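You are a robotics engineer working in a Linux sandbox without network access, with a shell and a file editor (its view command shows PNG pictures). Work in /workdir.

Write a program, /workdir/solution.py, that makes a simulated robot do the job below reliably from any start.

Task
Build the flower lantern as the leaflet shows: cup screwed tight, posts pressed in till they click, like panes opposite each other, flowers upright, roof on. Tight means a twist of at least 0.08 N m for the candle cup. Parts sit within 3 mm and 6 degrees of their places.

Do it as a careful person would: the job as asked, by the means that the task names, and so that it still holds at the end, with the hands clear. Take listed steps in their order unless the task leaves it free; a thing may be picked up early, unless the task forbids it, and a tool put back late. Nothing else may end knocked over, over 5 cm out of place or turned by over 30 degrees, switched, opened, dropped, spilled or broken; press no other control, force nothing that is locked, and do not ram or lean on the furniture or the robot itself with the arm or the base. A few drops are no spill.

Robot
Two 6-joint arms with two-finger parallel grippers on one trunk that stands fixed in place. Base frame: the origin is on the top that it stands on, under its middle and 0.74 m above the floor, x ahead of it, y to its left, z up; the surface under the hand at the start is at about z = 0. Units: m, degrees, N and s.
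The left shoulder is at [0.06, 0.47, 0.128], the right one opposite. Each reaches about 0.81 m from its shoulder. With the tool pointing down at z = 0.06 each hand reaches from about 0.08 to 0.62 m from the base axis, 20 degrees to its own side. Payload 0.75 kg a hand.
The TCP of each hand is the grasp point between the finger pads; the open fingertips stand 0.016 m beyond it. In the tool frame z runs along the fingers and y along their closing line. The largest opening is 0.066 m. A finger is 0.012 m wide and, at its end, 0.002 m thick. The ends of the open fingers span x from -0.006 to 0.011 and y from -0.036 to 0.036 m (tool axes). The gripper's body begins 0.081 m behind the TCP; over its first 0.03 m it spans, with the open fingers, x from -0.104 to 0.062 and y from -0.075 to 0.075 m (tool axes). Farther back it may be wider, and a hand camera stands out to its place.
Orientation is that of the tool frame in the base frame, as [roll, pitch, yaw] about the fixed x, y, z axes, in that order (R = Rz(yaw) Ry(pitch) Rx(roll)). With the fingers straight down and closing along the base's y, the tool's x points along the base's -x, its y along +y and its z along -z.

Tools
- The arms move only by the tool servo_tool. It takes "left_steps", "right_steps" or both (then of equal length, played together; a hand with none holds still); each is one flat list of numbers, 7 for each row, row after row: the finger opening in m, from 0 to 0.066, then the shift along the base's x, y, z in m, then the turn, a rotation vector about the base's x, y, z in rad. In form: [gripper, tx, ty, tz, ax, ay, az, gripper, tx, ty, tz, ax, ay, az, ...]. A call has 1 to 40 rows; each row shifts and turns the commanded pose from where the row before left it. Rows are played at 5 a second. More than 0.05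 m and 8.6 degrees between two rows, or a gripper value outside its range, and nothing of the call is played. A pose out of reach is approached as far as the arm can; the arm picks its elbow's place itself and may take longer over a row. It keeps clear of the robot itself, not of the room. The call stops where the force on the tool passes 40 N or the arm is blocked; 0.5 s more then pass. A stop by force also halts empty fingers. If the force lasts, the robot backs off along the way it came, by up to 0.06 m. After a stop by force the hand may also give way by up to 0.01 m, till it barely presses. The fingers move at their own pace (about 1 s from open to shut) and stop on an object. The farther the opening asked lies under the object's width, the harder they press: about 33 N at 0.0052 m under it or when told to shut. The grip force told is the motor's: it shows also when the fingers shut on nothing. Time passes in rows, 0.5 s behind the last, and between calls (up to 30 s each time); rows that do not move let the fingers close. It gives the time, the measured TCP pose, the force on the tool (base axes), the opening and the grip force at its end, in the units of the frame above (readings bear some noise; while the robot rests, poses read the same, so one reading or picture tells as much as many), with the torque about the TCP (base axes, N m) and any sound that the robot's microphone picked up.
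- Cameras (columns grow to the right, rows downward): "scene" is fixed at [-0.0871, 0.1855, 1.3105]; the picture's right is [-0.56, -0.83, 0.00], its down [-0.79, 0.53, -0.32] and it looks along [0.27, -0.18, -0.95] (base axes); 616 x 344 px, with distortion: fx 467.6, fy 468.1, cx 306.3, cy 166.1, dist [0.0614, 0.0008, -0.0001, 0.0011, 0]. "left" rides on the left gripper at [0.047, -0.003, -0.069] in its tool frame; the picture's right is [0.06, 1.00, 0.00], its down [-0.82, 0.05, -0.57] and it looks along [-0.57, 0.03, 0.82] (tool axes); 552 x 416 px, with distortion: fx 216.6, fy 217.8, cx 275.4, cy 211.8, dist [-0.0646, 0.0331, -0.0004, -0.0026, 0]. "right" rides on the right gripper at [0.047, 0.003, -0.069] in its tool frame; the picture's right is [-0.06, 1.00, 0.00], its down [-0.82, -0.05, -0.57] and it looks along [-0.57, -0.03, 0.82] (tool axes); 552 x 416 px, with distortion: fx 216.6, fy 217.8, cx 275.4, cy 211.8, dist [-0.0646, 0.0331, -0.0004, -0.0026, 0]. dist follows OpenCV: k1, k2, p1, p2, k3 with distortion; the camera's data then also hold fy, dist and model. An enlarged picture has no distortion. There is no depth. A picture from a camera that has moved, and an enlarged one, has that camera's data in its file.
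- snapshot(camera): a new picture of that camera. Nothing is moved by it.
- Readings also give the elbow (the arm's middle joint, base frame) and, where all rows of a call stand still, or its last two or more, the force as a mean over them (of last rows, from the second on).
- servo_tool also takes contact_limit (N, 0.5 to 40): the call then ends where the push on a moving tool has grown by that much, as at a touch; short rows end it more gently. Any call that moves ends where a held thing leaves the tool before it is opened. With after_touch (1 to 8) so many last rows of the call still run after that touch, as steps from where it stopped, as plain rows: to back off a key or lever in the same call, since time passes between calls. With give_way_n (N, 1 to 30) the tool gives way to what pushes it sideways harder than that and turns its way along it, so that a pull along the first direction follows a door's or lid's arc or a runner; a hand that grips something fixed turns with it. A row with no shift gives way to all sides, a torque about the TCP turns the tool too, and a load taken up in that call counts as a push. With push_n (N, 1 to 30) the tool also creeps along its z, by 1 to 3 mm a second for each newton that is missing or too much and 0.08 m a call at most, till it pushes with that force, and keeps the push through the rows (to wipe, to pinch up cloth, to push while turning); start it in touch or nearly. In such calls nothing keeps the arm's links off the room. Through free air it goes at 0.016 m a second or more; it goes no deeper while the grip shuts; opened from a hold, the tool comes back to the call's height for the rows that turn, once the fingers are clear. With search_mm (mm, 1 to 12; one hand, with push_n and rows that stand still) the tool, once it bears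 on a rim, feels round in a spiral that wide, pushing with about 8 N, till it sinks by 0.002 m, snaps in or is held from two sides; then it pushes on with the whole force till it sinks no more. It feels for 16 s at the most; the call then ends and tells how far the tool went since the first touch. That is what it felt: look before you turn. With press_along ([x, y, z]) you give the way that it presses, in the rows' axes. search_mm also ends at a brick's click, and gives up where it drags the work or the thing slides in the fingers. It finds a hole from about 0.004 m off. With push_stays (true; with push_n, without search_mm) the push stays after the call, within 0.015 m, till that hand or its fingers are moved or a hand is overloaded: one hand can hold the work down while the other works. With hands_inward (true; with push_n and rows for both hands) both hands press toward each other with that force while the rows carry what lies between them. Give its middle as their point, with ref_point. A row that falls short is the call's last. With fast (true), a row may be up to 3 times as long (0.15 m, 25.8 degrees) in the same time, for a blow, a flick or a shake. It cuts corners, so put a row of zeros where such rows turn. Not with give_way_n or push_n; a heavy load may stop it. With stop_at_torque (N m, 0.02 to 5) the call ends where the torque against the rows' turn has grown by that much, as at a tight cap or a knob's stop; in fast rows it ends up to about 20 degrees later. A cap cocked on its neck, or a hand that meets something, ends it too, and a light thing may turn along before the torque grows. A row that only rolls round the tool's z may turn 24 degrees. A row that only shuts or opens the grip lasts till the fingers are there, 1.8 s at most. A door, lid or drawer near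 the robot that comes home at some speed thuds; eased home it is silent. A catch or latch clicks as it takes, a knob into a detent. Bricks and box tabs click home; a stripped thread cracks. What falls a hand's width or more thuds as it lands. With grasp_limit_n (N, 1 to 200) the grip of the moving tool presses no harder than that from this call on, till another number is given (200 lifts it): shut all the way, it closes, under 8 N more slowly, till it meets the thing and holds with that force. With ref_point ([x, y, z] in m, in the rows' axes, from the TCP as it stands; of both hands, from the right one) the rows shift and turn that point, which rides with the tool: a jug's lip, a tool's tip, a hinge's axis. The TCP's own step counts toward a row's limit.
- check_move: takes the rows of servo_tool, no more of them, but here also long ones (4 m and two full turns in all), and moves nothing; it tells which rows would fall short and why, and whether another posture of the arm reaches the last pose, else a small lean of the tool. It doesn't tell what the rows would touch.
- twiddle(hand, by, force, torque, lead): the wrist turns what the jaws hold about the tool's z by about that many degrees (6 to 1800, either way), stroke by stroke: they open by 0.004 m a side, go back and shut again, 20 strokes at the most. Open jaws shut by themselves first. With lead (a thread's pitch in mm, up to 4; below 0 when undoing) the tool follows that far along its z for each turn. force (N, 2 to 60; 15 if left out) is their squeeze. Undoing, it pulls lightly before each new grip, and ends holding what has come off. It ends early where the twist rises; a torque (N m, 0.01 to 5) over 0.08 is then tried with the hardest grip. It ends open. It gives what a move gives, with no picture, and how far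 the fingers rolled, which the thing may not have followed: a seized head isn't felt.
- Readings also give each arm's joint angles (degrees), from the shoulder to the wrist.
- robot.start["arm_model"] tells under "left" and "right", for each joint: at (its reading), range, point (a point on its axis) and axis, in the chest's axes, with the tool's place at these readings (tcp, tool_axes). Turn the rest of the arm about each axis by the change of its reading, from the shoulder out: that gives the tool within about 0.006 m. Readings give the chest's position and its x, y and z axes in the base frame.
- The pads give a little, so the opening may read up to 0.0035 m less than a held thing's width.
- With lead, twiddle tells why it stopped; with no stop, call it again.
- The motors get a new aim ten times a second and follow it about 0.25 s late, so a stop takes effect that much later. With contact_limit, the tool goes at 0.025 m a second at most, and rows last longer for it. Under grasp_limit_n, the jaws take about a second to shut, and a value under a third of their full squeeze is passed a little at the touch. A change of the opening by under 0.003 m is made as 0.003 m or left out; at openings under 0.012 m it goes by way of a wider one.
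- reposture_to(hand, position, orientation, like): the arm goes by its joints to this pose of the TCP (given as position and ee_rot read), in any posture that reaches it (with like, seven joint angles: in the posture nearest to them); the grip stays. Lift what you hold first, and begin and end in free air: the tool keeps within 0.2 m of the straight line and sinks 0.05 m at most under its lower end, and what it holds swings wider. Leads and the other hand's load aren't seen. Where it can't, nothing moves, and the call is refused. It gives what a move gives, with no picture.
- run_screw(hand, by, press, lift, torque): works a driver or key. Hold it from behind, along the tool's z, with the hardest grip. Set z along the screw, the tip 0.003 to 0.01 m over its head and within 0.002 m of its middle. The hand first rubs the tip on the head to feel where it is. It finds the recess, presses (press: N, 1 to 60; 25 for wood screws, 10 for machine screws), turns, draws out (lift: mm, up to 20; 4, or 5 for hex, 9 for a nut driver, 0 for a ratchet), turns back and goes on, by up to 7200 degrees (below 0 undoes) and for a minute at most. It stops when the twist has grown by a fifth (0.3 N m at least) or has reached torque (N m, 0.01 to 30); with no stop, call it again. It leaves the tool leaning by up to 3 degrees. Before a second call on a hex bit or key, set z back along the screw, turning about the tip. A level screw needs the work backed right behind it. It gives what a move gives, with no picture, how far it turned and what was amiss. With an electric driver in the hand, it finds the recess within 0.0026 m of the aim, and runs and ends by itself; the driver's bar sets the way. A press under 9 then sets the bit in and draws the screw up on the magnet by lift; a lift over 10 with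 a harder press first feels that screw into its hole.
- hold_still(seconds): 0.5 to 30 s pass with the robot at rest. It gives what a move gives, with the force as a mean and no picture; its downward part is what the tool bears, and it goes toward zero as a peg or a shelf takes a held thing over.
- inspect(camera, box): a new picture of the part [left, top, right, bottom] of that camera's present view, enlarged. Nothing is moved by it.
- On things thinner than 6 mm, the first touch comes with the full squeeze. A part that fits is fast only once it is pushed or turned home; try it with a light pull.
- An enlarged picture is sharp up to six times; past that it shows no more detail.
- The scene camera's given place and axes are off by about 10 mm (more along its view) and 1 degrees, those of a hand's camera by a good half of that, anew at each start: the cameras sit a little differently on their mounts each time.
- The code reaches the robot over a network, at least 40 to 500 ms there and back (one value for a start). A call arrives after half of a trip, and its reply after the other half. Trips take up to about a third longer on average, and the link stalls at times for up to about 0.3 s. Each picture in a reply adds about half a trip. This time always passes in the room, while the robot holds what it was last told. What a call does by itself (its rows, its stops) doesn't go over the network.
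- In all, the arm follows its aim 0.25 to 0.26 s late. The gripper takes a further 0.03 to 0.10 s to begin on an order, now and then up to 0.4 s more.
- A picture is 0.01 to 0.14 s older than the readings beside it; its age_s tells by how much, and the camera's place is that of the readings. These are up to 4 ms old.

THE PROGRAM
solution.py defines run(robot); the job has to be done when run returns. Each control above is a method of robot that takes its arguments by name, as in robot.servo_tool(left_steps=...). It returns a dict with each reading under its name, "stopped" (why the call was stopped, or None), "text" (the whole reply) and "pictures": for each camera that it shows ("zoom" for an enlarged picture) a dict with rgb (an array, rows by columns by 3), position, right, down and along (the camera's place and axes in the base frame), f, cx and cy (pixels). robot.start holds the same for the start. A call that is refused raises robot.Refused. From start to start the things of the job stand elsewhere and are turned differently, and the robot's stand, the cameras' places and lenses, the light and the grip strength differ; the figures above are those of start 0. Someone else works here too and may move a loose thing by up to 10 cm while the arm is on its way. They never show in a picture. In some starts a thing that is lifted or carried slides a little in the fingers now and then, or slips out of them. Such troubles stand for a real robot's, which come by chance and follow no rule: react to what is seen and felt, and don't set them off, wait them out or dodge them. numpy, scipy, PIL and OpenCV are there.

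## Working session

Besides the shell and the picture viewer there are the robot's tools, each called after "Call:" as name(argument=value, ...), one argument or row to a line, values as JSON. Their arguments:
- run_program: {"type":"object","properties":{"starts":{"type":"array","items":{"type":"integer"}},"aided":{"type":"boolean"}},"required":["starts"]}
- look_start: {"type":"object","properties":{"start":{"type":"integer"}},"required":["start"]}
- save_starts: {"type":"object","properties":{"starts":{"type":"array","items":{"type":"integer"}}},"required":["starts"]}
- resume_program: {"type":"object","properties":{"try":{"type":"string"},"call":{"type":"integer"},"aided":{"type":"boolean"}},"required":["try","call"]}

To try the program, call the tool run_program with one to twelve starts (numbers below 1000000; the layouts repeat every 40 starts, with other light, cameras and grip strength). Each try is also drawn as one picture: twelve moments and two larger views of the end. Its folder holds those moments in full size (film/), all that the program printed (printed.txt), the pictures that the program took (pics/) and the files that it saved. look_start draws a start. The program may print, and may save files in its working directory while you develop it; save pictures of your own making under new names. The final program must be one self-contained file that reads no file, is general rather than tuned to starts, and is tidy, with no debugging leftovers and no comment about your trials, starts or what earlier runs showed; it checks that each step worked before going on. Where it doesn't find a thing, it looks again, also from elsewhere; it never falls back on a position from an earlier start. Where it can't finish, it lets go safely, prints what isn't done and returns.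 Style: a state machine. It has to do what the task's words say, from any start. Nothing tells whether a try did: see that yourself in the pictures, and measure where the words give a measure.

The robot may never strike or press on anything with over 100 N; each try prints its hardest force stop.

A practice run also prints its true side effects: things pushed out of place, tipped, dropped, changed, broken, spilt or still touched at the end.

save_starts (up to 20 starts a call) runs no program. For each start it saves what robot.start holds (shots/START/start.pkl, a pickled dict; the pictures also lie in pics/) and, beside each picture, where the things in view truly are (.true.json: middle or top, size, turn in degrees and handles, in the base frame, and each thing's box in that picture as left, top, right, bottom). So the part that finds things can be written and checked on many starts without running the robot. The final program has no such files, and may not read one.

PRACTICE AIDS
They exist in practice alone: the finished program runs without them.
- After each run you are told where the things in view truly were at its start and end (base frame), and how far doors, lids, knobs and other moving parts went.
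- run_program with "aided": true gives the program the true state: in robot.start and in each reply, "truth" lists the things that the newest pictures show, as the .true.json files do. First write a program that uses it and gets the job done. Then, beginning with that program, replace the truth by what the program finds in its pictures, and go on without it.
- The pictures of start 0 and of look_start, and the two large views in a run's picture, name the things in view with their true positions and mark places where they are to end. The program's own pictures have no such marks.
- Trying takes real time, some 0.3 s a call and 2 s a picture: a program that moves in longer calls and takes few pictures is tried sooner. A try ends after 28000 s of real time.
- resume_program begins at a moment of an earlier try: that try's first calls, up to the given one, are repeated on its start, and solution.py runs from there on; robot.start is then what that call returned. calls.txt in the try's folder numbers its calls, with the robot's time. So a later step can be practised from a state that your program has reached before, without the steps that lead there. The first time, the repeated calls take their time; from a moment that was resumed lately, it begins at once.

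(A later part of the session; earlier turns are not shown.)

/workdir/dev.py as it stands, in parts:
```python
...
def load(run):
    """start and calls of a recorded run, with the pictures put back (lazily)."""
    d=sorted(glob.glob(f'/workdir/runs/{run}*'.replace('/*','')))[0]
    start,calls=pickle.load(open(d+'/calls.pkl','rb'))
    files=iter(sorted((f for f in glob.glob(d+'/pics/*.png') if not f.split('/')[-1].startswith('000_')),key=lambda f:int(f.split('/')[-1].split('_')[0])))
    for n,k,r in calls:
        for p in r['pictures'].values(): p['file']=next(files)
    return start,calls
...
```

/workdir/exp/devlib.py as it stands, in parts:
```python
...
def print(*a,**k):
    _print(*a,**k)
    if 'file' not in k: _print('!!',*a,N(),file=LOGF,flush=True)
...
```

```bash
cd /workdir && cut -c1-330 runs/018_start1/log.txt | grep -v calib | head -230
```

```text
> survey #2 t 1.6
survey [289.5, 9.8, 0.0, 0.0, 0.0, -2.0] [7, 7] lhhl
   found roof #46 [325.42 210.57  10.81] tilt 0 sup 0.96/538 score 1.42
   found candle #46 [501.54 281.89   0.  ] tilt 2 sup 0.94/120 score 1.40
   found cup #46 [161.47  94.1    6.93] tilt 27 sup 0.77/184 score 1.17
   found cup #54 [163.69 104.96  10.74] tilt 0 sup 0.79/829 score 1.25
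== fetch #54 cup left direct cost 0.8 tilt 0 short 0
   measure cup #57 [0.3, 0.4, -0.2, 0.1, -1.3, 0.0] sup 0.60 n 462
   picked #62 gap 44.9 grip 32.5
> carry #63 t 143.0
   hover #66 True -0.4,0.1,20.9|-1 (1)
   measure cup #70 [-0.4, 0.4, 0.9, 0.5, 2.1, 0.0] sup 0.74 n 561
> insert #70 t 155.3
   hover #76 True 0.1,0.9,13.3|-6 0.2,0.4,13.8|-5 (6)
   sink #86 True -1.2,-1.4,15.0|-5 -0.8,-2.4,16.0|-1 -0.0,-2.4,16.0|0 1.4,-1.2,16.0|1 1.4,-1.0,15.8|1 0.9,1.6,13.3|-0 -0.1,0.2,9.8|2 -0.1,-0.8,7.6|8 0.1,-0.5,7.2|6 0.3,0.2,4.1|7 (10)
> screw #86 t 168.4
   sink #88 False 0.4,0.1,4.1|14 0.4,0.0,4.1|14 (2)
   LOW heather pane #95 [-0.2, -0.4, -0.1, 0.1, -0.0, -0.1] sup 0.46 n 44
   measure cup #95 [-0.5, 0.3, -1.0, 0.1, 0.3, -0.0] sup 0.71 n 882
   stroke #102 False z 3.0 push 3.5 twist 0.03 gap 44.9
   LOW heather pane #110 [-0.1, -0.3, -0.1, 0.2, -0.0, 0.1] sup 0.40 n 45
   measure cup #110 [1.1, 0.1, 0.1, 0.1, -0.5, 0.0] sup 0.71 n 870
   stroke #124 False z 2.0 push 1.9 twist 0.02 gap 44.5
   LOW heather pane #132 [-0.2, -0.4, -0.1, 0.1, -0.0, -0.0] sup 0.49 n 45
   measure cup #132 [0.6, -0.6, 0.2, -0.2, -0.3, 0.0] sup 0.73 n 882
   stroke #148 False z 1.2 push 2.8 twist 0.02 gap 44.5
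   LOW heather pane #156 [-0.2, -0.3, -0.1, 0.1, -0.0, 0.0] sup 0.45 n 45
   measure cup #156 [0.2, -1.1, 0.3, -0.0, -0.1, 0.0] sup 0.72 n 876
    #163 servo_tool STOP stopped in row 22 (left hand): the torque grew by the amount asked; the commanded pose is now the measured one []
   stroke #163 True z 0.3 push -2.4 twist -0.15 gap 44.2
   twist 0.19
   LOW heather pane #180 [-0.2, -0.4, -0.1, 0.2, -0.0, 0.0] sup 0.40 n 45
   measure cup #180 [-1.7, 1.2, -0.1, -0.3, -0.2, 0.0] sup 0.70 n 848
    #196 servo_tool STOP stopped in row 3 (left hand): the torque grew by the amount asked; the commanded pose is now the measured one []
   stroke #196 True z -0.1 push 0.4 twist -0.19 gap 43.8
   twist 0.27
> check #204 t 400.8
   measure cup #211 [0.0, 1.1, 0.9, 1.0, -0.3, -0.0] sup 0.70 n 798
   measure cup #211 [0.0, 1.1, 0.8, 1.0, -0.3, -0.0] sup 0.70 n 798
   measure cup #211 [0.1, 0.2, -0.4, -0.7, -0.6, -0.0] sup 0.67 n 800
RESULT cup #211 [0.4, 0.0, 0.3, -0.1, -0.8, -1.4]
!! The cup is in place. #211
   found candle #218 [501.5  282.02   0.35] tilt 1 sup 0.80/638 score 1.26
   wick 1.16
   wick 0.00
== fetch #218 candle left direct cost 0.0 tilt 0 short 0
   measure candle #221 [-0.0, -0.3, 0.6, -0.4, -0.0, -0.0] sup 0.77 n 377
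   picked #227 gap 36.4 grip 33.6
> carry #228 t 439.1
   hover #233 True 0.9,-0.7,20.3|-1 -1.8,-0.2,22.4|-1 (3)
   measure candle #237 [-0.7, 0.4, -0.2, -0.5, -0.3, 0.0] sup 0.67 n 483
   measure candle #237 [-0.7, 0.4, -0.2, -0.5, -0.3, 0.0] sup 0.67 n 485
   measure candle #237 [-0.7, 0.4, 0.0, -0.2, -1.1, 0.0] sup 0.67 n 476
> insert #237 t 452.8
   hover #245 True 1.6,-0.4,17.7|0 -0.2,-0.2,16.4|1 (8)
   sink #249 True -2.0,-0.2,12.6|2 -0.4,-0.2,11.1|1 0.0,0.1,10.2|1 0.1,0.1,8.0|2 (4)
> lower #249 t 462.7
   sink #255 False 0.1,-0.0,5.3|2 -0.1,0.7,3.8|-1 -0.1,0.7,2.4|2 0.4,0.4,0.5|7 0.5,0.3,0.4|13 0.5,0.3,0.4|13 (6)
> check #255 t 467.3
   measure candle #262 [-0.0, -0.5, -4.0, -0.3, 0.4, -0.0] sup 0.72 n 510
   measure candle #262 [-0.1, -0.5, 0.2, -0.3, 0.4, -0.0] sup 0.72 n 510
   measure candle #262 [-0.0, -0.0, -0.0, -0.0, 0.0, -0.0] sup 0.72 n 510
   wick 1.07
RESULT candle #262 [-1.3, 0.3, 0.2, -0.0, 1.0, 0.4]
!! The candle is in place. #262
== fetch #262 post left direct cost 0.3 tilt 10 short 0
   measure post #267 [-0.0, -0.1, 0.4, -0.0, 0.0, -0.0] sup 0.89 n 139
   picked #270 gap 15.2 grip 33.3
> carry #271 t 494.7
   hover #275 True 1.3,0.7,25.3|-4 (1)
   measure post #279 [1.5, -1.4, 0.8, -0.9, -0.9, 0.5] sup 0.92 n 600
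> insert #279 t 515.9
   hover #291 False 1.3,0.6,20.9|-3 2.1,-0.3,17.6|4 (12)
   sink #295 True -0.0,0.1,15.9|3 0.6,-0.8,11.7|8 0.6,-0.5,10.7|-1 0.3,2.2,4.0|4 (4)
> press #295 t 529.1
    #303 servo_tool  [('heard', 'snap')]
   press #303 None 0.9,1.4,2.3|6 1.5,0.5,2.2|7 1.7,-0.9,2.0|9 0.7,-0.0,2.2|-2 0.6,0.2,2.2|2 0.6,-0.1,2.1|6 0.6,-0.2,1.7|7 0.8,-1.4,1.0|16 (8)
> check #303 t 535.3
   measure post #310 [-1.3, 0.9, -0.9, 0.2, 0.4, -0.0] sup 0.93 n 652
   measure post #310 [-1.3, 0.9, 0.2, 0.2, 0.4, -0.0] sup 0.93 n 652
   measure post #310 [-0.0, 0.0, 0.0, 0.0, 0.0, 0.0] sup 0.93 n 653
RESULT post #310 [-0.0, -0.3, 0.2, 0.0, 0.1, 0.3]
!! The post is in place. #310
== fetch #310 post left direct cost 0.1 tilt 0 short 0
   measure post #315 [0.1, 0.0, 0.4, -0.1, -0.1, 0.3] sup 0.95 n 231
   picked #320 gap 15.2 grip 32.7
> carry #321 t 567.5
   hover #324 True 1.5,-0.5,25.1|3 (1)
   measure post #328 [1.3, -0.0, -0.3, -0.3, -1.0, 0.0] sup 0.89 n 554
> insert #328 t 581.8
   hover #340 False -1.7,-0.8,19.0|-4 -1.1,-0.4,19.5|-4 (12)
   sink #348 True 0.6,-0.4,19.9|-1 3.4,1.4,19.7|2 3.3,1.6,19.6|2 -1.6,0.0,19.1|1 -1.7,0.6,16.0|3 -0.4,0.6,14.2|3 0.8,1.3,12.1|3 0.0,-0.6,4.8|3 (8)
> press #348 t 597.9
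    #356 servo_tool  [('heard', 'snap')]
   press #356 None -0.1,-0.6,1.1|7 0.2,-0.6,1.1|6 1.8,-0.5,0.8|12 1.8,-0.5,0.8|10 0.7,-0.3,0.7|5 0.7,-0.3,0.6|9 0.6,-0.5,0.6|12 0.8,0.2,-0.5|19 (8)
> check #356 t 604.0
   measure post #363 [0.9, -1.8, 0.3, -0.8, -0.5, 0.5] sup 0.90 n 642
   measure post #363 [0.9, -1.8, -0.0, -0.8, -0.5, 0.5] sup 0.90 n 642
   measure post #363 [-0.0, 0.0, 0.0, 0.0, 0.0, -0.0] sup 0.89 n 640
RESULT post #363 [0.1, -0.3, -0.1, -0.1, -0.0, 0.2]
!! The post is in place. #363
== fetch #363 post left direct cost 0.0 tilt 0 short 0
   measure post #368 [0.0, -0.1, 0.4, -0.1, -0.0, -0.0] sup 0.92 n 232
   picked #371 gap 15.1 grip 33.2
> carry #372 t 631.5
   hover #376 True 1.6,-1.4,15.4|2 0.7,-0.1,19.7|1 (2)
   measure post #380 [3.1, -0.6, 0.6, -0.9, -1.6, 0.0] sup 0.96 n 584
   hover #382 True -0.2,-0.1,30.5|-3 -0.2,0.4,24.5|-4 (2)
   measure post #386 [-0.0, -0.4, -0.2, 0.0, -0.0, 0.6] sup 0.97 n 586
> insert #386 t 651.5
   hover #398 False 0.1,-2.7,20.8|-2 0.5,-2.2,20.8|0 (12)
   sink #404 False 0.9,-1.4,20.5|0 -0.4,0.5,17.5|1 1.3,1.4,15.5|2 1.4,1.4,11.4|4 1.5,0.2,11.2|9 1.9,-0.2,11.1|7 (6)
   rub #405 True 0.2,3.6,1.5|9 (1)
   sink #405 True  (0)
> press #405 t 667.9
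    #410 servo_tool  [('heard', 'snap')]
   press #410 None 0.3,3.1,1.5|6 0.9,1.5,1.3|8 1.6,-0.5,1.5|10 1.7,-0.9,1.1|10 1.6,-0.5,0.3|12 (5)
> check #410 t 671.7
   measure post #417 [0.1, -1.5, -0.2, -0.8, -0.5, -0.0] sup 0.96 n 596
   measure post #417 [0.1, -1.5, 0.2, -0.8, -0.5, -0.0] sup 0.96 n 596
   measure post #417 [-0.0, -0.0, 0.0, -0.0, 0.0, -0.0] sup 0.96 n 596
RESULT post #417 [0.1, 0.4, 0.1, 0.1, 0.0, -0.1]
!! The post is in place. #417
== fetch #417 post left direct cost 0.1 tilt 0 short 0
   measure post #421 [0.0, -0.1, 0.5, -0.1, -0.0, -0.1] sup 0.92 n 232
   picked #425 gap 15.1 grip 33.4
> carry #426 t 698.7
   hover #432 True 1.7,-1.8,25.3|1 -0.9,1.3,25.2|0 (3)
   measure post #436 [2.2, -0.8, -0.0, -0.9, -1.2, 0.5] sup 0.94 n 592
> insert #436 t 717.3
   hover #442 True 0.7,-0.5,14.5|1 -0.3,0.3,14.3|0 (6)
   sink #446 False -0.4,0.7,14.2|2 -0.7,-1.6,12.7|10 0.2,-3.2,12.5|11 0.2,-3.1,12.5|12 (4)
   rub #455 True 0.1,0.6,12.2|14 0.9,-0.3,12.0|12 1.0,-0.5,12.0|15 1.1,-0.5,12.1|16 0.1,2.0,11.9|15 2.0,-2.3,11.9|10 1.9,-2.5,11.9|15 0.5,-1.2,11.4|15 0.5,6.4,10.8|14 (9)
   sink #457 False 0.8,6.0,10.6|13 2.0,-1.7,10.6|15 (2)
   rub #466 True 1.9,-2.9,10.6|21 1.8,-7.3,10.3|17 1.8,-7.7,10.2|21 0.3,-7.7,10.4|19 -0.5,-3.2,9.7|20 1.2,-9.0,9.7|16 1.4,-9.0,9.3|18 -0.2,-8.0,9.3|18 -0.1,-1.4,8.7|19 (9)
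   sink #466 False  (0)
   rub #473 True 0.4,3.6,8.0|19 1.3,2.2,8.0|17 1.6,2.3,7.9|21 0.7,2.1,7.8|19 0.1,5.2,7.3|19 1.6,-0.3,7.3|16 2.1,-0.4,7.2|19 (7)
   measure post #479 [-2.0, -4.7, 5.0, -2.6, 1.2, 0.2] sup 0.95 n 571
   hover #481 True 1.5,0.7,17.1|-2 0.7,0.2,16.7|-2 (2)
   sink #486 True -0.8,-1.7,16.4|2 -0.1,-1.5,14.0|2 -0.1,0.9,10.1|2 0.5,0.4,9.0|2 0.5,-0.1,6.8|4 (5)
> press #486 t 774.5
    #494 servo_tool  [('heard', 'snap')]
   press #494 None 0.1,-0.5,3.9|2 -0.0,-0.4,1.4|7 0.5,-1.4,1.2|13 0.7,-1.7,1.1|16 0.6,-1.6,1.0|18 0.4,-1.6,1.1|18 0.0,0.0,0.7|19 0.3,0.4,0.1|26 (8)
> check #494 t 781.1
   measure post #501 [-0.3, -2.3, -1.5, -1.2, -0.7, -0.9] sup 0.92 n 567
   measure post #501 [-0.3, -2.3, -0.4, -1.2, -0.7, -0.8] sup 0.92 n 565
   measure post #501 [-0.0, -0.0, -0.0, -0.0, 0.0, -0.0] sup 0.92 n 564
RESULT post #501 [-0.5, 0.3, -0.4, -0.1, 0.2, -0.8]
!! The post is in place. #501
== fetch #501 lavender pane right direct cost 1.0 tilt 30 short 0
   measure lavender pane #506 [0.2, -0.2, -0.1, -0.1, -0.1, 0.0] sup 0.98 n 212
   picked #510 gap 2.1 grip 33.2
> carry #511 t 810.9
   hover #513 True  (0)
   measure lavender pane #517 [-0.9, 0.7, -1.4, 0.1, -0.4, -0.5] sup 0.84 n 444
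> insert #517 t 824.9
   hover #519 True -1.2,0.9,135.1|-4 0.1,-0.1,133.4|-6 (2)
   sink #525 False 0.4,0.5,133.2|-2 0.1,0.1,126.9|4 2.1,0.6,117.0|2 1.7,-0.3,113.8|6 1.0,0.1,114.2|8 1.4,0.9,114.0|8 (6)
   rub #527 True -0.4,1.9,113.7|-3 -2.0,0.2,112.4|4 (2)
   sink #530 True -3.2,-1.3,112.0|-6 -1.7,-1.5,109.4|-4 -0.6,-0.6,107.1|-0 (3)
> lower #530 t 837.2
   sink #547 False 0.6,0.2,100.7|4 0.3,0.3,89.0|4 -0.3,0.1,74.8|4 -0.4,0.5,63.6|3 -0.5,0.1,52.7|2 -0.5,0.1,46.0|3 -0.6,0.1,40.3|3 -0.3,0.5,34.5|4 -0.2,0.7,27.8|4 -0.5,0.8,27.4|1 -1.0,0.8,21.4|4 -0.6,1.0,16.0|5 -0.5,0.9,9.0|5 -0.6,0.2,0.1|4 -1.3,1.5,-1.5|12 -0.7,1.8,-1.5|11 -0.6,1.9,-1.5|12 (17)
> check #547 t 850.6
   measure lavender pane #554 [1.6, -0.0, 1.4, 0.1, -0.1, -0.3] sup 0.97 n 283
   measure lavender pane #554 [1.6, -0.0, 0.1, 0.0, -0.1, -0.3] sup 0.98 n 284
   measure lavender pane #554 [0.0, -0.0, 0.0, 0.0, -0.0, -0.0] sup 0.98 n 284
RESULT lavender pane #554 [0.1, 1.3, 0.1, 0.3, -0.1, -0.1]
!! The lavender pane is in place. #554
== fetch #554 lavender pane right direct cost 0.4 tilt 20 short 0
   measure lavender pane #559 [-0.3, 0.1, -0.0, 0.1, 0.1, 0.1] sup 0.94 n 200
   picked #563 gap 2.1 grip 32.6
> carry #564 t 879.4
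   hover #568 True 0.6,-0.4,138.0|-4 (1)
   measure lavender pane #572 [0.2, 1.2, 0.5, -0.2, 0.5, -0.3] sup 0.91 n 442
> insert #572 t 898.9
   hover #584 False -1.4,0.6,132.6|1 0.4,-2.0,132.4|-6 (12)
   sink #591 False 2.2,-0.6,132.9|1 0.8,1.1,130.5|2 -0.9,1.5,128.1|0 -1.2,0.3,120.1|0 -0.5,0.7,115.6|7 -0.2,0.4,116.1|9 -0.3,0.6,116.3|9 (7)
   rub #596 True -0.2,1.1,116.2|3 -1.2,0.9,116.4|12 0.0,2.5,115.4|-2 -1.9,0.3,116.8|10 0.8,3.4,110.7|-5 (5)
   sink #598 True 0.6,3.1,108.6|3 0.5,2.2,100.5|4 (2)
> lower #598 t 923.9
   sink #615 False -0.0,1.2,89.7|5 -0.5,0.6,84.5|5 -0.6,0.4,77.0|4 -0.2,0.4,70.0|4 -0.2,0.4,62.4|5 0.2,0.1,54.7|4 0.3,0.3,49.4|4 0.4,0.3,42.6|5 -0.1,0.4,37.3|5 0.2,0.1,33.8|6 0.2,-0.5,25.7|5 0.2,-0.7,17.1|4 0.1,-0.6,7.9|4 -0.1,0.3,0.8|10 0.7,2.0,0.7|13 0.7,1.1,0.7|7 0.7,0.9,0.7|11 (17)
> check #615 t 937.2
   measure lavender pane #622 [-1.3, -0.0, -0.5, -0.6, 0.4, -0.1] sup 0.95 n 178
   measure lavender pane #622 [-1.2, -0.0, 0.3, -0.6, 0.4, -0.1] sup 0.95 n 178
   measure lavender pane #622 [-0.0, -0.0, 0.0, -0.0, 0.0, -0.0] sup 0.95 n 178
RESULT lavender pane #622 [-0.1, 2.0, 0.3, -0.4, 0.1, -0.3]
!! The lavender pane is in place. #622
== fetch #622 heather pane left direct cost 1.1 tilt 30 short 0
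   measure heather pane #626 [-0.3, 0.8, 0.1, 0.1, 0.1, -0.1] sup 1.00 n 226
   picked #635 gap 2.1 grip 33.6
> carry #636 t 968.9
   hover #640 True 1.4,-1.9,140.0|3 0.4,0.6,138.4|-2 (2)
   measure heather pane #644 [0.1, -0.1, -0.4, -0.1, 0.0, 0.2] sup 0.76 n 393
> insert #644 t 985.1
   hover #656 False -3.4,-2.3,135.2|2 0.9,-0.1,133.4|-5 (12)
   sink #663 True -1.6,-1.2,129.8|4 -0.1,-0.3,123.0|1 0.3,0.4,116.2|2 0.1,0.7,113.1|3 -0.2,0.9,110.7|2 -0.0,-0.0,108.5|3 0.0,-0.1,107.2|2 (7)
> lower #663 t 1000.6
   sink #680 False 0.1,-0.3,99.3|2 0.5,0.6,89.8|1 0.2,0.8,84.3|2 -0.1,0.6,80.2|4 -0.5,-0.2,74.4|2 -0.2,0.0,67.5|3 0.7,-0.0,59.7|3 0.2,0.0,50.4|2 -0.1,-0.2,44.8|4 -0.1,0.3,35.9|2 0.5,0.7,28.7|3 0.6,-0.1,20.2|3 -0.1,-0.2,12.3|2 0.7,0.1,4.2|3 -0.5,0.1,0.5|7 -0.8,0.0,0.4|11 -0.9,-0.4,0.3|16 (17)
> check #680 t 1013.8
   measure heather pane #687 [0.5, -0.0, -0.6, -0.5, -0.5, 0.6] sup 0.98 n 253
   measure heather pane #687 [0.5, -0.0, 0.4, -0.5, -0.5, 0.6] sup 0.98 n 253
   measure heather pane #687 [0.0, -0.0, -0.0, -0.0, -0.0, 0.0] sup 0.98 n 253
RESULT heather pane #687 [0.3, 0.5, 0.4, 0.1, -0.1, -0.1]
!! The heather pane is in place. #687
== fetch #687 heather pane right direct cost 0.5 tilt 20 short 0
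   measure heather pane #691 [-0.1, 0.2, -0.1, 0.1, 0.1, -0.0] sup 0.96 n 202
   picked #694 gap 2.1 grip 33.3
> carry #695 t 1037.7
   hover #698 True -0.7,-0.1,136.2|-6 (1)
   measure heather pane #702 [1.3, 1.5, -0.5, -0.3, 0.1, 0.1] sup 0.84 n 475
> insert #702 t 1051.2
   hover #714 False -1.3,0.6,142.1|-6 0.9,-0.6,135.9|2 (12)
   sink #720 True 0.2,-0.5,134.2|2 -0.4,-0.2,131.6|3 -0.6,-0.5,127.6|4 0.2,0.9,122.5|3 1.1,1.6,112.2|4 1.4,0.4,105.7|4 (6)
> lower #720 t 1065.7
   sink #737 False 0.7,0.5,99.1|4 0.3,0.4,92.6|4 0.5,0.4,83.6|3 0.3,0.5,76.7|3 0.8,0.5,68.5|3 1.4,0.4,61.5|4 1.7,0.5,55.5|5 2.1,0.5,54.6|8 1.6,0.3,48.7|3 -0.4,0.6,45.1|6 1.3,0.5,38.1|8 0.7,1.1,29.3|6 0.7,1.2,21.9|5 0.2,0.5,13.6|6 0.3,0.5,6.3|6 0.9,1.1,0.0|13 1.6,0.9,-0.0|16 (17)
> check #737 t 1078.7
   measure heather pane #744 [-2.6, -0.0, 0.5, 0.3, 0.5, -0.1] sup 0.92 n 303
   measure heather pane #744 [-2.6, -0.0, 0.5, 0.3, 0.5, -0.1] sup 0.92 n 303
   measure heather pane #744 [-0.0, -0.0, 0.0, 0.0, 0.0, -0.0] sup 0.92 n 303
RESULT heather pane #744 [-0.2, 0.9, 0.5, 0.0, 0.2, -0.1]
!! The heather pane is in place. #744
   found roof #751 [325.63 210.53  10.76] tilt 0 sup 0.97/1312 score 1.43
== fetch #751 roof left direct cost 0.2 tilt 10 short 0
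   measure roof #754 [0.0, -0.1, 0.2, -0.2, 0.1, 0.0] sup 0.95 n 705
   picked #760 gap 14.8 grip 33.1
> carry #761 t 1123.0
   hover #766 True 1.4,-0.2,18.2|-3 1.1,0.7,23.8|-4 (3)
   measure roof #770 [-0.5, -0.3, 0.7, 1.3, 0.8, 0.1] sup 0.90 n 1198
> insert #770 t 1142.6
   hover #782 False -0.2,-0.3,20.4|-4 -1.6,2.1,19.9|3 (12)
```

View /workdir/runs/018_start1/film.png

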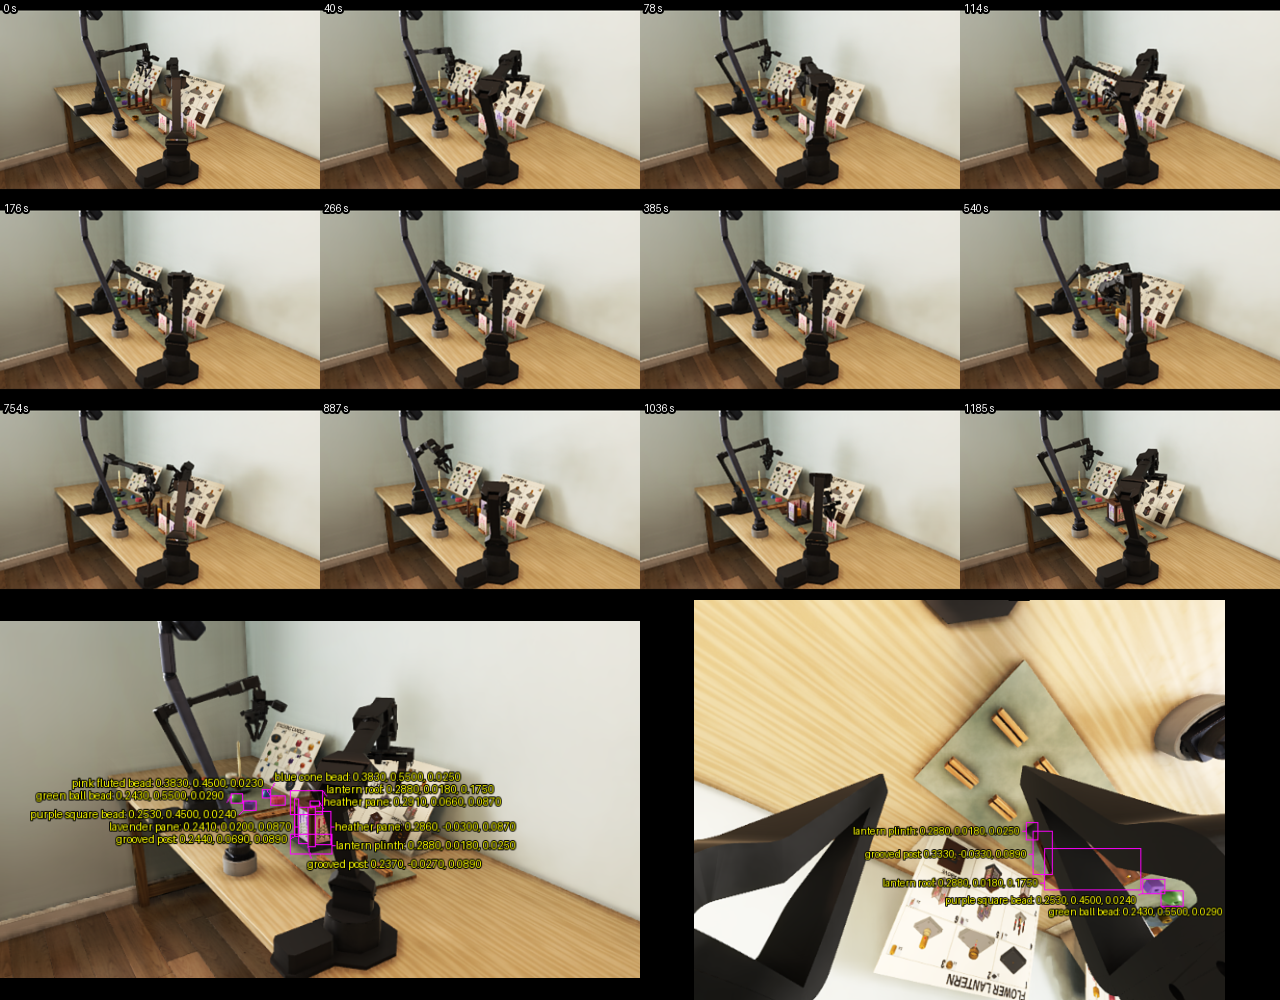

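```bash
cd /workdir && tail -14 runs/018_start1/log.txt | cut -c1-400; echo ======3; awk '/== fetch.*pane/{p=1} p' runs/018_start3/log.txt | cut -c1-420 | head -150
```

```text
   hover #782 False -0.2,-0.3,20.4|-4 -1.6,2.1,19.9|3 (12)
   sink #788 True 0.0,0.9,19.7|1 1.4,-1.2,18.6|-0 0.2,-0.9,17.8|2 -0.5,-1.3,12.6|2 -0.8,0.5,8.2|3 0.0,-0.5,1.4|2 (6)
> lower #788 t 1157.2
   sink #797 True -0.2,0.2,-0.5|3 -0.1,0.1,-0.7|6 0.1,-0.2,-0.6|-1 0.1,-0.2,-0.6|4 0.2,-0.6,-0.6|-4 -0.0,-0.2,-0.8|4 0.3,0.2,-1.6|7 0.2,0.3,-2.1|8 0.1,0.5,-4.4|12 (9)
> check #797 t 1164.2
   calib #804 l 0.3/0.0 228/242 r 0.2/0.0 544/627 pl 0.85 [-2.1, 2.4, 1.2]
   measure roof #804 [-0.2, 0.7, 1.7, 0.8, 0.8, -0.1] sup 0.87 n 1363
   measure roof #804 [-0.2, 0.8, 0.4, 0.8, 0.8, -0.1] sup 0.87 n 1363
   measure roof #804 [-0.0, 0.0, 0.0, 0.0, 0.0, -0.0] sup 0.87 n 1363
RESULT roof #804 [0.6, 0.3, 0.4, -0.1, 0.1, -0.1]
!! The roof is in place. #804
> finish #804 t 1168.5
!! The lantern is built. #806
cpu 63 wall 1198
======3
== fetch #451 lavender pane right direct cost 1.1 tilt 30 short 0
   calib #456 r 0.3/0.1 796/866 pl 0.88 [-1.7, 3.5, -1.5]
   measure lavender pane #456 [0.4, -0.2, 0.0, -0.1, -0.2, 0.0] sup 0.97 n 209
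   picked #460 gap 2.1 grip 32.2
> carry #461 t 800.5
   hover #464 True -1.4,1.0,140.2|2 (1)
   calib #468 r 0.4/0.1 314/364 l 0.4/0.1 368/411 pl 0.84 [-1.7, 3.3, -1.5]
   measure lavender pane #468 [1.4, 0.1, -1.4, 0.2, -0.3, -0.3] sup 0.80 n 520
> insert #468 t 816.8
   hover #475 True -1.0,0.1,133.1|-7 0.2,-0.0,133.2|0 (7)
   sink #487 False 2.6,0.9,131.6|4 1.3,-1.0,120.1|5 2.2,-1.7,118.2|5 0.5,1.0,115.6|5 -0.8,0.8,114.6|4 -1.8,-0.7,114.7|-1 -1.0,-0.1,114.9|-1 0.7,0.0,114.8|1 1.2,0.0,114.6|0 1.1,0.2,114.6|0 -0.2,0.6,114.6|1 0.2,0.7,114.5|10 (12)
   rub #494 False 1.2,1.2,114.4|8 0.8,1.5,114.4|14 2.4,2.9,114.6|5 -1.2,2.3,114.6|14 1.7,5.0,114.6|5 -3.1,2.1,114.4|14 -2.0,2.8,114.3|4 (7)
   calib #500 r 0.3/0.1 296/346 l 0.4/0.1 362/398 pl 0.85 [-1.5, 3.7, -1.4]
   measure lavender pane #500 [0.1, -1.7, 0.2, -1.2, -0.1, 0.1] sup 0.80 n 521
   hover #506 True -0.1,-0.7,132.0|1 -0.1,-0.5,132.2|4 (6)
   sink #519 False 1.3,0.6,131.7|4 1.0,0.1,126.6|4 0.8,-0.6,122.5|4 0.4,-0.4,120.9|-0 -0.1,0.1,116.2|5 0.2,-0.2,114.2|4 0.3,-0.2,114.7|6 -0.4,-0.6,114.7|-2 -1.9,-1.0,114.9|-6 -0.7,-0.1,114.5|-1 0.7,1.4,114.7|5 1.3,2.2,114.3|5 1.4,2.3,114.3|11 (13)
   rub #526 False 1.4,2.3,114.4|5 -0.6,2.4,114.2|13 1.3,3.6,114.6|4 -1.6,2.4,114.6|14 1.8,3.9,114.5|3 -3.0,1.1,114.4|13 -1.4,1.5,114.1|3 (7)
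   calib #532 r 0.3/0.1 306/360 l 0.4/0.1 344/377 pl 0.85 [-1.4, 3.6, -1.4]
   measure lavender pane #532 [0.1, -2.0, 0.2, -1.0, 0.0, 0.0] sup 0.79 n 526
   hover #539 True -1.3,-1.6,132.4|-2 -0.3,-0.5,136.0|-5 (7)
   sink #551 True 0.6,0.7,137.0|1 1.6,2.6,136.2|5 -1.4,1.5,133.8|1 -1.0,0.3,131.3|5 0.6,0.0,128.9|5 0.1,-1.2,121.5|2 1.2,-1.4,115.7|3 1.5,-0.3,112.9|4 2.1,-0.3,110.6|4 1.9,-0.4,109.9|-1 1.7,-0.7,109.5|4 0.8,-1.2,105.1|2 (12)
> lower #551 t 890.9
   sink #569 False 1.1,-1.2,97.2|4 1.2,-0.4,88.6|4 1.2,-0.8,78.8|4 1.2,-0.4,72.9|3 1.6,-0.0,65.6|3 1.2,-0.0,61.9|3 1.5,-0.1,55.6|4 1.4,-0.7,49.9|4 1.2,0.0,49.3|5 1.2,-0.1,41.0|3 1.4,0.0,32.1|4 1.8,-0.8,24.8|5 1.6,-0.8,18.7|5 1.1,-0.8,11.2|6 1.2,-0.2,3.6|5 1.3,-0.5,-0.5|12 1.6,0.2,-0.6|14 1.4,0.3,-0.6|13 (18)
> check #569 t 905.5
   calib #576 r 0.2/0.0 611/758 l 0.3/0.0 541/622 pl 0.81 [-1.8, 3.8, -1.3]
   measure lavender pane #576 [-2.2, -0.0, 0.8, -0.8, -0.2, 0.0] sup 0.93 n 312
   measure lavender pane #576 [-2.2, -0.0, 0.4, -0.8, -0.2, 0.0] sup 0.93 n 312
   measure lavender pane #576 [-0.0, -0.0, 0.0, -0.0, 0.0, -0.0] sup 0.93 n 310
RESULT lavender pane #576 [-0.2, 0.7, 0.4, -0.1, -0.2, 0.0]
!! The lavender pane is in place. #576
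== fetch #576 lavender pane right direct cost 0.4 tilt 10 short 8
   calib #580 r 0.2/0.1 634/645 pl 0.00 [-1.8, 3.8, -1.3]
   measure lavender pane #580 [-0.0, 0.3, 0.0, 0.3, 0.0, -0.0] sup 1.00 n 262
   picked #584 gap 2.1 grip 32.3
> carry #585 t 932.6
   hover #593 True -1.8,-2.1,136.0|-5 1.3,0.5,141.2|7 (5)
   calib #597 r 0.1/0.0 430/530 l 0.4/0.0 880/966 pl 0.84 [-1.8, 3.7, -1.3]
   measure lavender pane #597 [1.6, -0.9, -1.7, -0.6, -0.6, -0.1] sup 0.90 n 501
> insert #597 t 956.1
   hover #609 False 0.2,1.1,131.8|1 -1.5,-0.5,131.7|-3 (12)
   sink #618 False 1.1,-0.2,124.6|4 1.3,0.1,115.0|6 0.9,-0.6,114.4|6 1.4,0.2,113.7|2 1.1,0.3,113.7|2 0.4,-0.2,113.5|-1 0.1,-0.1,113.5|3 0.3,0.1,113.5|1 0.4,0.2,113.4|11 (9)
   rub #622 True 0.7,0.4,113.8|4 0.9,-1.8,112.0|13 2.1,0.4,112.7|3 0.5,-4.2,110.7|12 (4)
   sink #624 False 0.6,-4.4,110.4|7 1.6,-4.0,110.2|9 (2)
   rub #630 True 2.7,-0.7,110.4|10 1.7,-2.6,109.7|17 3.0,4.3,110.3|7 1.8,-3.9,108.9|16 2.9,7.5,110.1|7 0.8,-5.5,107.5|16 (6)
   sink #630 True  (0)
> lower #630 t 992.3
   sink #630 False  (0)
> check #630 t 992.3
   calib #637 r 0.6/0.1 552/696 l 0.8/0.1 840/928 pl 0.84 [-2.3, 4.7, -2.1]
   measure lavender pane #637 [-2.6, 9.1, 0.4, 9.1, 0.3, 0.8] sup 0.95 n 382
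   measure lavender pane #637 [-0.8, 0.5, 5.0, -0.3, 0.0, 0.7] sup 0.37 n 339
   measure lavender pane #637 [-0.2, 0.2, 0.2, 0.1, 0.1, 0.0] sup 0.95 n 386
!! Setback in "check": the lavender pane is not home #637
> recover #637 t 996.3
== fetch #641 lavender pane right direct cost 0.5 tilt 10 short 8
   calib #645 r 0.3/0.0 561/668 pl 0.78 [-2.1, 4.8, -2.0]
   measure lavender pane #645 [0.6, 0.1, 0.5, -0.2, -0.3, -0.1] sup 0.98 n 268
   picked #650 gap 2.1 grip 32.4
> carry #651 t 1019.2
   hover #653 True  (0)
   calib #657 r 0.2/0.0 407/525 l 0.2/0.1 426/466 pl 0.81 [-2.3, 4.9, -2.0]
   measure lavender pane #657 [0.9, 0.5, 0.0, 0.1, -0.1, -0.3] sup 0.91 n 559
> insert #657 t 1031.6
   hover #669 False 0.9,-0.9,138.0|-9 1.7,-0.8,136.4|-8 (12)
   sink #675 False 1.0,1.3,135.2|4 -0.6,0.5,131.3|4 -0.7,0.6,124.8|5 -1.0,0.6,115.7|5 -0.4,1.1,115.4|8 0.0,1.0,114.7|8 (6)
   rub #679 True 0.1,1.3,115.0|-6 0.0,-0.4,114.1|7 2.5,0.2,115.5|-5 0.0,-2.9,110.6|6 (4)
   sink #682 True -0.4,-2.9,110.7|-6 1.2,-3.0,110.8|-6 2.0,-1.8,107.5|-5 (3)
> lower #682 t 1056.1
   sink #696 True 2.6,-0.5,92.2|6 2.2,-0.2,83.3|5 1.3,-0.5,74.9|4 1.2,0.0,66.9|4 1.3,0.0,58.6|4 1.2,0.1,50.5|4 0.8,-0.0,46.0|4 0.7,0.4,41.4|2 1.0,0.4,37.7|4 1.0,0.3,33.4|4 1.2,0.4,25.1|3 1.4,0.4,18.3|5 1.3,-0.4,9.8|5 1.0,-0.3,7.2|5 (14)
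> check #696 t 1067.4
   calib #703 r 0.1/0.0 633/754 l 0.5/0.1 692/723 pl 0.88 [-2.4, 5.2, -2.0]
   measure lavender pane #703 [-1.8, -0.0, -6.4, -0.3, 0.2, 0.2] sup 0.98 n 392
   measure lavender pane #703 [-1.8, -0.0, 0.4, -0.3, 0.2, 0.2] sup 0.98 n 392
   measure lavender pane #703 [-0.0, -0.0, -0.0, 0.0, 0.0, -0.0] sup 0.98 n 392
RESULT lavender pane #703 [-0.6, -0.3, 0.4, -0.1, 0.1, 0.0]
!! The lavender pane is in place. #703
== fetch #703 heather pane left direct cost 1.4 tilt 30 short 8
   calib #708 l 0.2/0.0 624/645 pl 0.00 [-2.4, 5.2, -2.0]
   measure heather pane #708 [0.2, 0.3, -0.1, 0.2, -0.1, 0.0] sup 0.99 n 200
   picked #716 gap 2.1 grip 31.9
> carry #717 t 1099.1
   hover #721 True 1.2,-1.6,135.4|3 -0.2,-0.0,140.0|3 (2)
   calib #725 l 0.1/0.1 314/373 r 0.2/0.1 354/421 pl 0.78 [-2.7, 5.0, -1.9]
   measure heather pane #725 [-0.2, -0.6, 0.2, -0.3, 0.3, -0.4] sup 0.85 n 444
> insert #725 t 1114.3
   hover #731 True -0.5,0.5,134.1|-5 -0.6,0.0,134.1|-2 (6)
   sink #741 True -0.7,-0.9,128.0|2 0.3,-1.3,118.9|4 0.9,-1.3,116.3|3 -0.1,-1.0,115.2|4 -0.6,-0.9,115.1|5 0.7,-0.5,115.0|0 1.5,0.9,114.4|-4 0.5,0.7,112.3|0 -0.2,-0.3,111.1|3 0.1,0.0,106.2|2 (10)
> lower #741 t 1128.0
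   sink #755 True 0.5,0.8,95.8|2 0.2,0.6,85.5|2 0.7,0.6,75.8|1 0.1,0.8,66.1|2 -0.2,-0.1,61.6|2 -0.5,0.8,54.6|2 -0.5,-0.2,48.3|-1 -0.7,-0.4,44.9|4 -0.2,-0.2,36.9|3 -0.3,0.9,28.6|2 0.2,0.7,20.8|3 0.4,1.0,12.7|3 0.3,0.0,8.2|2 -0.3,-0.3,2.6|2 (14)
> check #755 t 1139.2
   calib #762 l 0.4/0.1 686/778 r 0.1/0.1 461/633 pl 0.80 [-2.9, 5.1, -2.1]
   measure heather pane #762 [-0.6, -0.0, -0.9, -0.9, -0.0, 0.8] sup 0.95 n 143
   measure heather pane #762 [-0.6, -0.0, 0.5, -0.9, -0.0, 0.8] sup 0.95 n 143
   measure heather pane #762 [0.0, -0.0, 0.0, -0.0, -0.0, -0.0] sup 0.95 n 143
RESULT heather pane #762 [0.5, 1.2, 0.5, -0.1, -0.2, -0.0]
!! The heather pane is in place. #762
== fetch #762 heather pane right direct cost 0.5 tilt 20 short 0
   calib #766 r 0.5/0.1 685/700 pl 0.90 [-2.6, 4.9, -2.0]
   measure heather pane #766 [-0.3, 0.1, -0.1, -0.0, 0.1, 0.0] sup 1.00 n 206
   picked #769 gap 2.1 grip 31.8
> carry #770 t 1162.2
   hover #774 True 1.9,-1.1,138.0|0 0.8,-0.4,138.0|-6 (2)
   calib #778 r 0.0/0.0 128/583 l 0.0/0.0 100/441 pl 0.33 [-2.6, 4.9, -2.0]
   LOW lantern #778 [0.9, 1.7, 0.3, 0.2, 0.3, 1.8] sup 0.47 n 231
   measure heather pane #778 [-2.1, -3.5, 4.4, -2.0, 0.5, 0.4] sup 0.36 n 490
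   measure heather pane #778 [-1.9, -11.5, 5.5, -3.5, 0.5, 0.2] sup 0.39 n 500
   measure heather pane #778 [-1.9, -19.7, 4.9, -4.6, 0.5, 0.3] sup 0.39 n 489
!! Setback in "carry": the heather pane is not seen in the hand #778
> recover #778 t 1176.6
> carry #781 t 1180.3
   hover #784 True 0.7,0.1,136.6|6 (1)
   calib #788 r 0.0/0.0 166/582 l 0.0/0.0 100/429 pl 0.38 [-2.6, 4.9, -2.0]
   LOW lantern #788 [0.8, 1.1, -0.7, 0.6, 0.6, 1.5] sup 0.44 n 208
   measure heather pane #788 [-1.8, -9.1, 0.5, -3.0, 0.6, 0.1] sup 0.38 n 495
   measure heather pane #788 [-1.7, -19.0, 3.4, -5.9, 0.5, 0.2] sup 0.40 n 490
   measure heather pane #788 [-1.8, -13.7, 11.4, 1.5, 0.4, 0.5] sup 0.41 n 480
!! Setback in "carry": the heather pane is not seen in the hand #788
> recover #788 t 1183.5
> carry #791 t 1187.4
   hover #794 True 0.7,0.3,140.6|6 (1)
   calib #798 r 0.0/0.0 127/583 l 0.0/0.0 125/507 pl 0.32 [-2.6, 4.9, -2.0]
   LOW lantern #798 [1.1, 1.0, -0.3, 0.3, -0.4, -0.7] sup 0.40 n 259
   measure heather pane #798 [-1.7, -4.7, 4.0, -3.2, 0.5, 0.0] sup 0.31 n 470
   measure heather pane #798 [-2.0, -14.1, 5.1, -12.5, 0.3, 1.2] sup 0.30 n 436
   measure heather pane #798 [-1.6, -52.1, -10.9, -34.2, 0.7, 0.2] sup 0.33 n 432
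!! Setback in "carry": the heather pane is not seen in the hand #798
> recover #798 t 1194.3
> carry #801 t 1198.0
   hover #804 True 0.5,1.2,26.4|-0 (1)
   calib #808 r 0.0/0.0 30/351 l 0.0/0.0 129/476 pl 0.28 [-2.6, 4.9, -2.0]
   LOW lantern #808 [-1.3, 0.8, -0.8, -1.0, -1.4, 1.2] sup 0.48 n 117
   measure heather pane #808 [-0.9, -1.7, 0.5, -1.4, 0.4, -1.2] sup 0.47 n 299
   measure heather pane #808 [-0.6, -21.2, 4.8, -8.4, -0.3, 0.9] sup 0.62 n 278
   measure heather pane #808 [-0.9, -31.1, 4.5, -11.6, -0.1, 0.8] sup 0.63 n 265
   hover #812 True -2.9,-1.3,30.4|-2 1.0,-0.5,31.6|-2 (4)
   calib #816 r 0.0/0.0 61/381 l 0.0/0.0 136/469 pl 0.29 [-2.6, 4.9, -2.0]
   LOW lantern #816 [0.4, 1.4, -0.1, -1.3, 0.1, -1.7] sup 0.43 n 130
   measure heather pane #816 [-1.5, -5.0, -2.2, -3.1, 0.9, -0.8] sup 0.64 n 290
   measure heather pane #816 [-1.5, -10.4, -2.4, -6.3, 0.9, -0.8] sup 0.63 n 280
   measure heather pane #816 [-1.6, -15.6, -5.7, -7.8, 1.0, -0.9] sup 0.64 n 283
   hover #819 True 1.2,1.7,29.7|-1 0.6,-0.4,29.6|-1 (3)
   calib #823 r 0.0/0.0 76/423 l 0.0/0.0 132/462 pl 0.34 [-2.6, 4.9, -2.0]
   LOW lantern #823 [-0.6, 1.2, 0.1, -1.4, 0.3, -1.3] sup 0.47 n 169
   measure heather pane #823 [0.4, -13.6, -1.0, -7.1, -0.2, 0.5] sup 0.66 n 277
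   measure heather pane #823 [0.9, -14.6, 2.0, -4.9, -0.5, 0.7] sup 0.65 n 276
   measure heather pane #823 [0.7, -39.0, -4.6, -19.2, -0.2, 0.2] sup 0.82 n 245
> set_down #823 t 1221.1
   sink #835 False -0.7,-4.7,22.4|1 1.3,0.5,22.6|1 0.7,1.1,21.4|2 -1.5,0.3,19.1|-1 0.2,-0.4,16.6|1 1.8,0.7,15.3|4 0.4,-0.4,11.4|2 -0.9,-0.0,8.6|1 0.2,0.5,6.0|3 -0.7,0.4,3.9|6 1.7,0.4,3.8|11 3.5,0.1,3.5|16 (12)
== fetch #838 heather pane right direct cost 0.5 tilt 20 short 0
   calib #841 r 0.0/0.0 51/484 pl 0.36 [-2.6, 4.9, -2.0]
```

```bash
cd /workdir && cat dev.py tmp/pics.py; ls runs/018_start3 | head -20; cat > tmp/calls.py <<'E'
import sys,pickle,numpy as np
np.set_printoptions(precision=1,suppress=True,linewidth=200)
run,a,b=sys.argv[1],int(sys.argv[2]),int(sys.argv[3])
start,calls=pickle.load(open(f'runs/{run}/calls.pkl','rb'))
for i in range(a,b+1):
    n,k,r=calls[i-1]
    s='%d %s '%(i,n)
    for h in('left','right'):
        if h+'_steps' in k and h+'_position' in r:
            st=np.array(k[h+'_steps']).reshape(-1,7)
            s+='%s rows %d g%.0f d%s pos %s rot %s F %s gap %.1f'%(h[0],len(st),st[-1,0]*1e3,st[:,1:4].sum(0)*1e3,np.array(r[h+'_position'])*1e3,np.array(r[h+'_ee_rot']),np.array(r[h+'_ft_force']),r[h+'_finger_gap']*1e3)
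    print(s,r.get('stopped') or '',r.get('heard',''),r.get('refused',''))
E
python tmp/calls.py 018_start3 763 780
```

```text
import glob,pickle,json
for f in sorted(glob.glob('/workdir/src/*.py')): exec(compile(open(f).read(),f,'exec'))
np.set_printoptions(precision=3,suppress=True,linewidth=200)
def readpose(r,h): return pose(Rotation.from_euler('xyz',r[h+'_ee_rot'],degrees=True).as_matrix(),r[h+'_position'])
def campose(p):
    R=np.column_stack([p['right'],p['down'],p['along']]); u,_,v=np.linalg.svd(R)
    return pose(u@v,p['position'])
def draw(view,fit=None,bodies=(),hiders=(),sc=2,crop=None,gamma=0.7,mask=False):
    im=((view.rgb[:,:,::-1]/255.)**gamma*255).astype(np.uint8)
    if mask: im[view.blocked>0]=im[view.blocked>0]//2+np.array([60,0,0],np.uint8)
    im=cv2.resize(im,None,fx=sc,fy=sc,interpolation=cv2.INTER_CUBIC)
    def dot(p,c): cv2.circle(im,(int(((p[0]+.5)*sc-.5)*16),int(((p[1]+.5)*sc-.5)*16)),14,c,-1,cv2.LINE_AA,4)
    for b in bodies:
        for p in Match(view,b,hiders).at: dot(p,(255,255,0))
    if fit is not None:
        for m in fit.matches:
            if m.view is view:
                for p,f in zip(view.project(apply(m.body.T,m.points)),m.found): dot(p,(0,255,0) if f else (0,0,255))
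    if crop is not None: im=im[int(crop[1]*sc):int(crop[3]*sc),int(crop[0]*sc):int(crop[2]*sc)]
    return im
def tile(ims,cols,out='/workdir/tmp/m.png'):
    H=max(i.shape[0] for i in ims);W=max(i.shape[1] for i in ims)
    ims=[cv2.copyMakeBorder(i,0,H-i.shape[0],0,W-i.shape[1],0) for i in ims]
    while len(ims)%cols: ims.append(ims[0]*0)
    cv2.imwrite(out,np.vstack([np.hstack(ims[i:i+cols]) for i in range(0,len(ims),cols)]))
def mount(D,h):
    L=[l for l in D['log'] if l['tag'].startswith('finger') and l['cam']==h][:6]
    N=nudge(np.mean([as_six(inv(readpose(l['read'],h))@campose(l['pic'])) for l in D['log'] if l['cam']==h],0))
    eye=Body(None,N.copy(),spread(5*MM,0.6))
    Fit([(View(l['pic'],eye),Body(finger_shape(l['read'][h+'_finger_gap']),np.eye(4))) for l in L],[eye],tries=3000)
    return N,eye.T
def mask(v,M,gap):
    for s in(-1,1):
        for Q in finger_points(s,gap): v.block(apply(inv(M),Q),3*v.focal[0]/216)
def load(run):
    """start and calls of a recorded run, with the pictures put back (lazily)."""
    d=sorted(glob.glob(f'/workdir/runs/{run}*'.replace('/*','')))[0]
    start,calls=pickle.load(open(d+'/calls.pkl','rb'))
    files=iter(sorted((f for f in glob.glob(d+'/pics/*.png') if not f.split('/')[-1].startswith('000_')),key=lambda f:int(f.split('/')[-1].split('_')[0])))
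    for n,k,r in calls:
        for p in r['pictures'].values(): p['file']=next(files)
    return start,calls
def pic(calls,n): return cv2.imread(next(iter(calls[n-1][2]['pictures'].values()))['file'])
class Halt(BaseException): pass
class Replay:
    """gives back the recorded replies from call number first+1 on"""
    class Refused(Exception): pass
    def __init__(s,run,first=0,last=10**9):
        s.start,s.rec=load(run); s.n=first; s.last=last
    def __getattr__(s,name):
        def f(**k):
            if s.n>=min(s.last,len(s.rec)): raise Halt()
            n,k0,r=s.rec[s.n]; s.n+=1
            assert n==name,(s.n,n,name)
            if 'refused' in r: raise Replay.Refused(r['refused'])
            r=dict(r); r['pictures']={a:dict(p,rgb=cv2.imread(p['file'])[:,:,::-1].copy()) for a,p in r['pictures'].items()}
            return r
        return f
def restore(run,n):
    """the scene as it was before the look that begins with call n"""
    d=sorted(glob.glob(f'/workdir/runs/{run}*'.replace('/*','')))[0]; S=pickle.load(open(d+'/states.pkl','rb'))[n-1]
    robot=Replay(run); Arm.take_command=lambda s:None; sc=Scene(robot); robot.n=n-1
    sc.board=Body(board_shape(),S['board']); sc.lantern=Body(plinth_shape(),*S['lantern'])
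    for k,d in S['parts']:
        p=Part([CUP,CANDLE,POST,PANE,ROOF][k],''); p.__dict__.update(d); sc.parts.append(p)
    for p in sc.parts:
        if p.seat is not None: sc.set_seat(p,p.seat)
    for a,v in zip(sc.arms,S['arms']):
        a.__dict__.update(v); a.held=None if v['held'] is None else sc.parts[v['held']]
    return sc,S['args']
import sys; sys.path.insert(0,'/workdir')
from dev import *
s,c=load(sys.argv[1]); g=lambda im:((im/255.)**0.75*255).astype(np.uint8)
tile([cv2.flip(g(pic(c,int(n))),-1) for n in sys.argv[3:]],int(sys.argv[2]))
calls.pkl
calls.txt
film
film.png
log.txt
pics
printed.txt
solution.py
states.pkl
763 servo_tool l rows 39 g22 d[-22.5 328.1 121.2] pos [261.3 382.8 314.9] rot [-177.9    1.7  133.5] F [ 4.  -2.2  2.7] gap 22.0   
764 servo_tool r rows 17 g22 d[  39.9 -111.9 -230.9] pos [ 376.9 -259.2  168. ] rot [179.2 -22.  -84.8] F [1.5 1.2 3.3] gap 22.2   
765 snapshot    
766 inspect    
767 servo_tool r rows 3 g22 d[ -0.7 -10.6 -25.1] pos [ 375.2 -266.9  142.7] rot [178.8 -22.5 -84. ] F [0.5 1.2 2.6] gap 22.2   
768 servo_tool r rows 3 g22 d[  1.2  -8.6 -21.3] pos [ 376.  -275.4  121.4] rot [178.6 -22.4 -83.8] F [1.5 1.6 3.4] gap 22.2   
769 servo_tool r rows 2 g0 d[0. 0. 0.] pos [ 376.6 -276.1  120.1] rot [178.6 -22.7 -83.7] F [-0.2  0.8  4.9] gap 2.1   
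770 servo_tool r rows 4 g0 d[-0.4 -0.3 30. ] pos [ 376.1 -280.1  137.3] rot [177.3 -23.8 -83.7] F [ 2.4  1.  -6.8] gap 2.3   
771 servo_tool l rows 23 g66 d[  23.  -277.3   61.1] pos [281.7 108.3 371.2] rot [-180.    38.3   96.4] F [-4.2  5.  -4. ] gap 65.9   
772 servo_tool r rows 29 g0 d[-71.8 233.9 131.6] pos [305.  -45.  275.8] rot [175.9 -21.    3.9] F [ -4.8 -11.   -7.2] gap 2.1   
773 servo_tool r rows 1 g0 d[1.8 1.5 0. ] pos [307.3 -42.2 276.7] rot [176.7 -21.9   3.5] F [ 0.1 -2.2  0.4] gap 2.1   
774 servo_tool r rows 1 g0 d[-0.5 -1.3 -0. ] pos [306.5 -42.9 276.7] rot [176.5 -21.9   3.2] F [-2.9 -9.5 -5.5] gap 2.1   
775 snapshot    
776 inspect    
777 snapshot    
778 inspect    
779 servo_tool r rows 1 g0 d[-3.6  2.9 -1.8] pos [303.5 -41.2 275.8] rot [176.7 -21.7   3.1] F [-1.9 -5.7 -4.1] gap 2.1   
780 servo_tool r rows 2 g0 d[0. 0. 0.] pos [303.4 -41.  275.8] rot [176.7 -21.7   3.1] F [-3.  -5.1 -3.3] gap 2.1   
```

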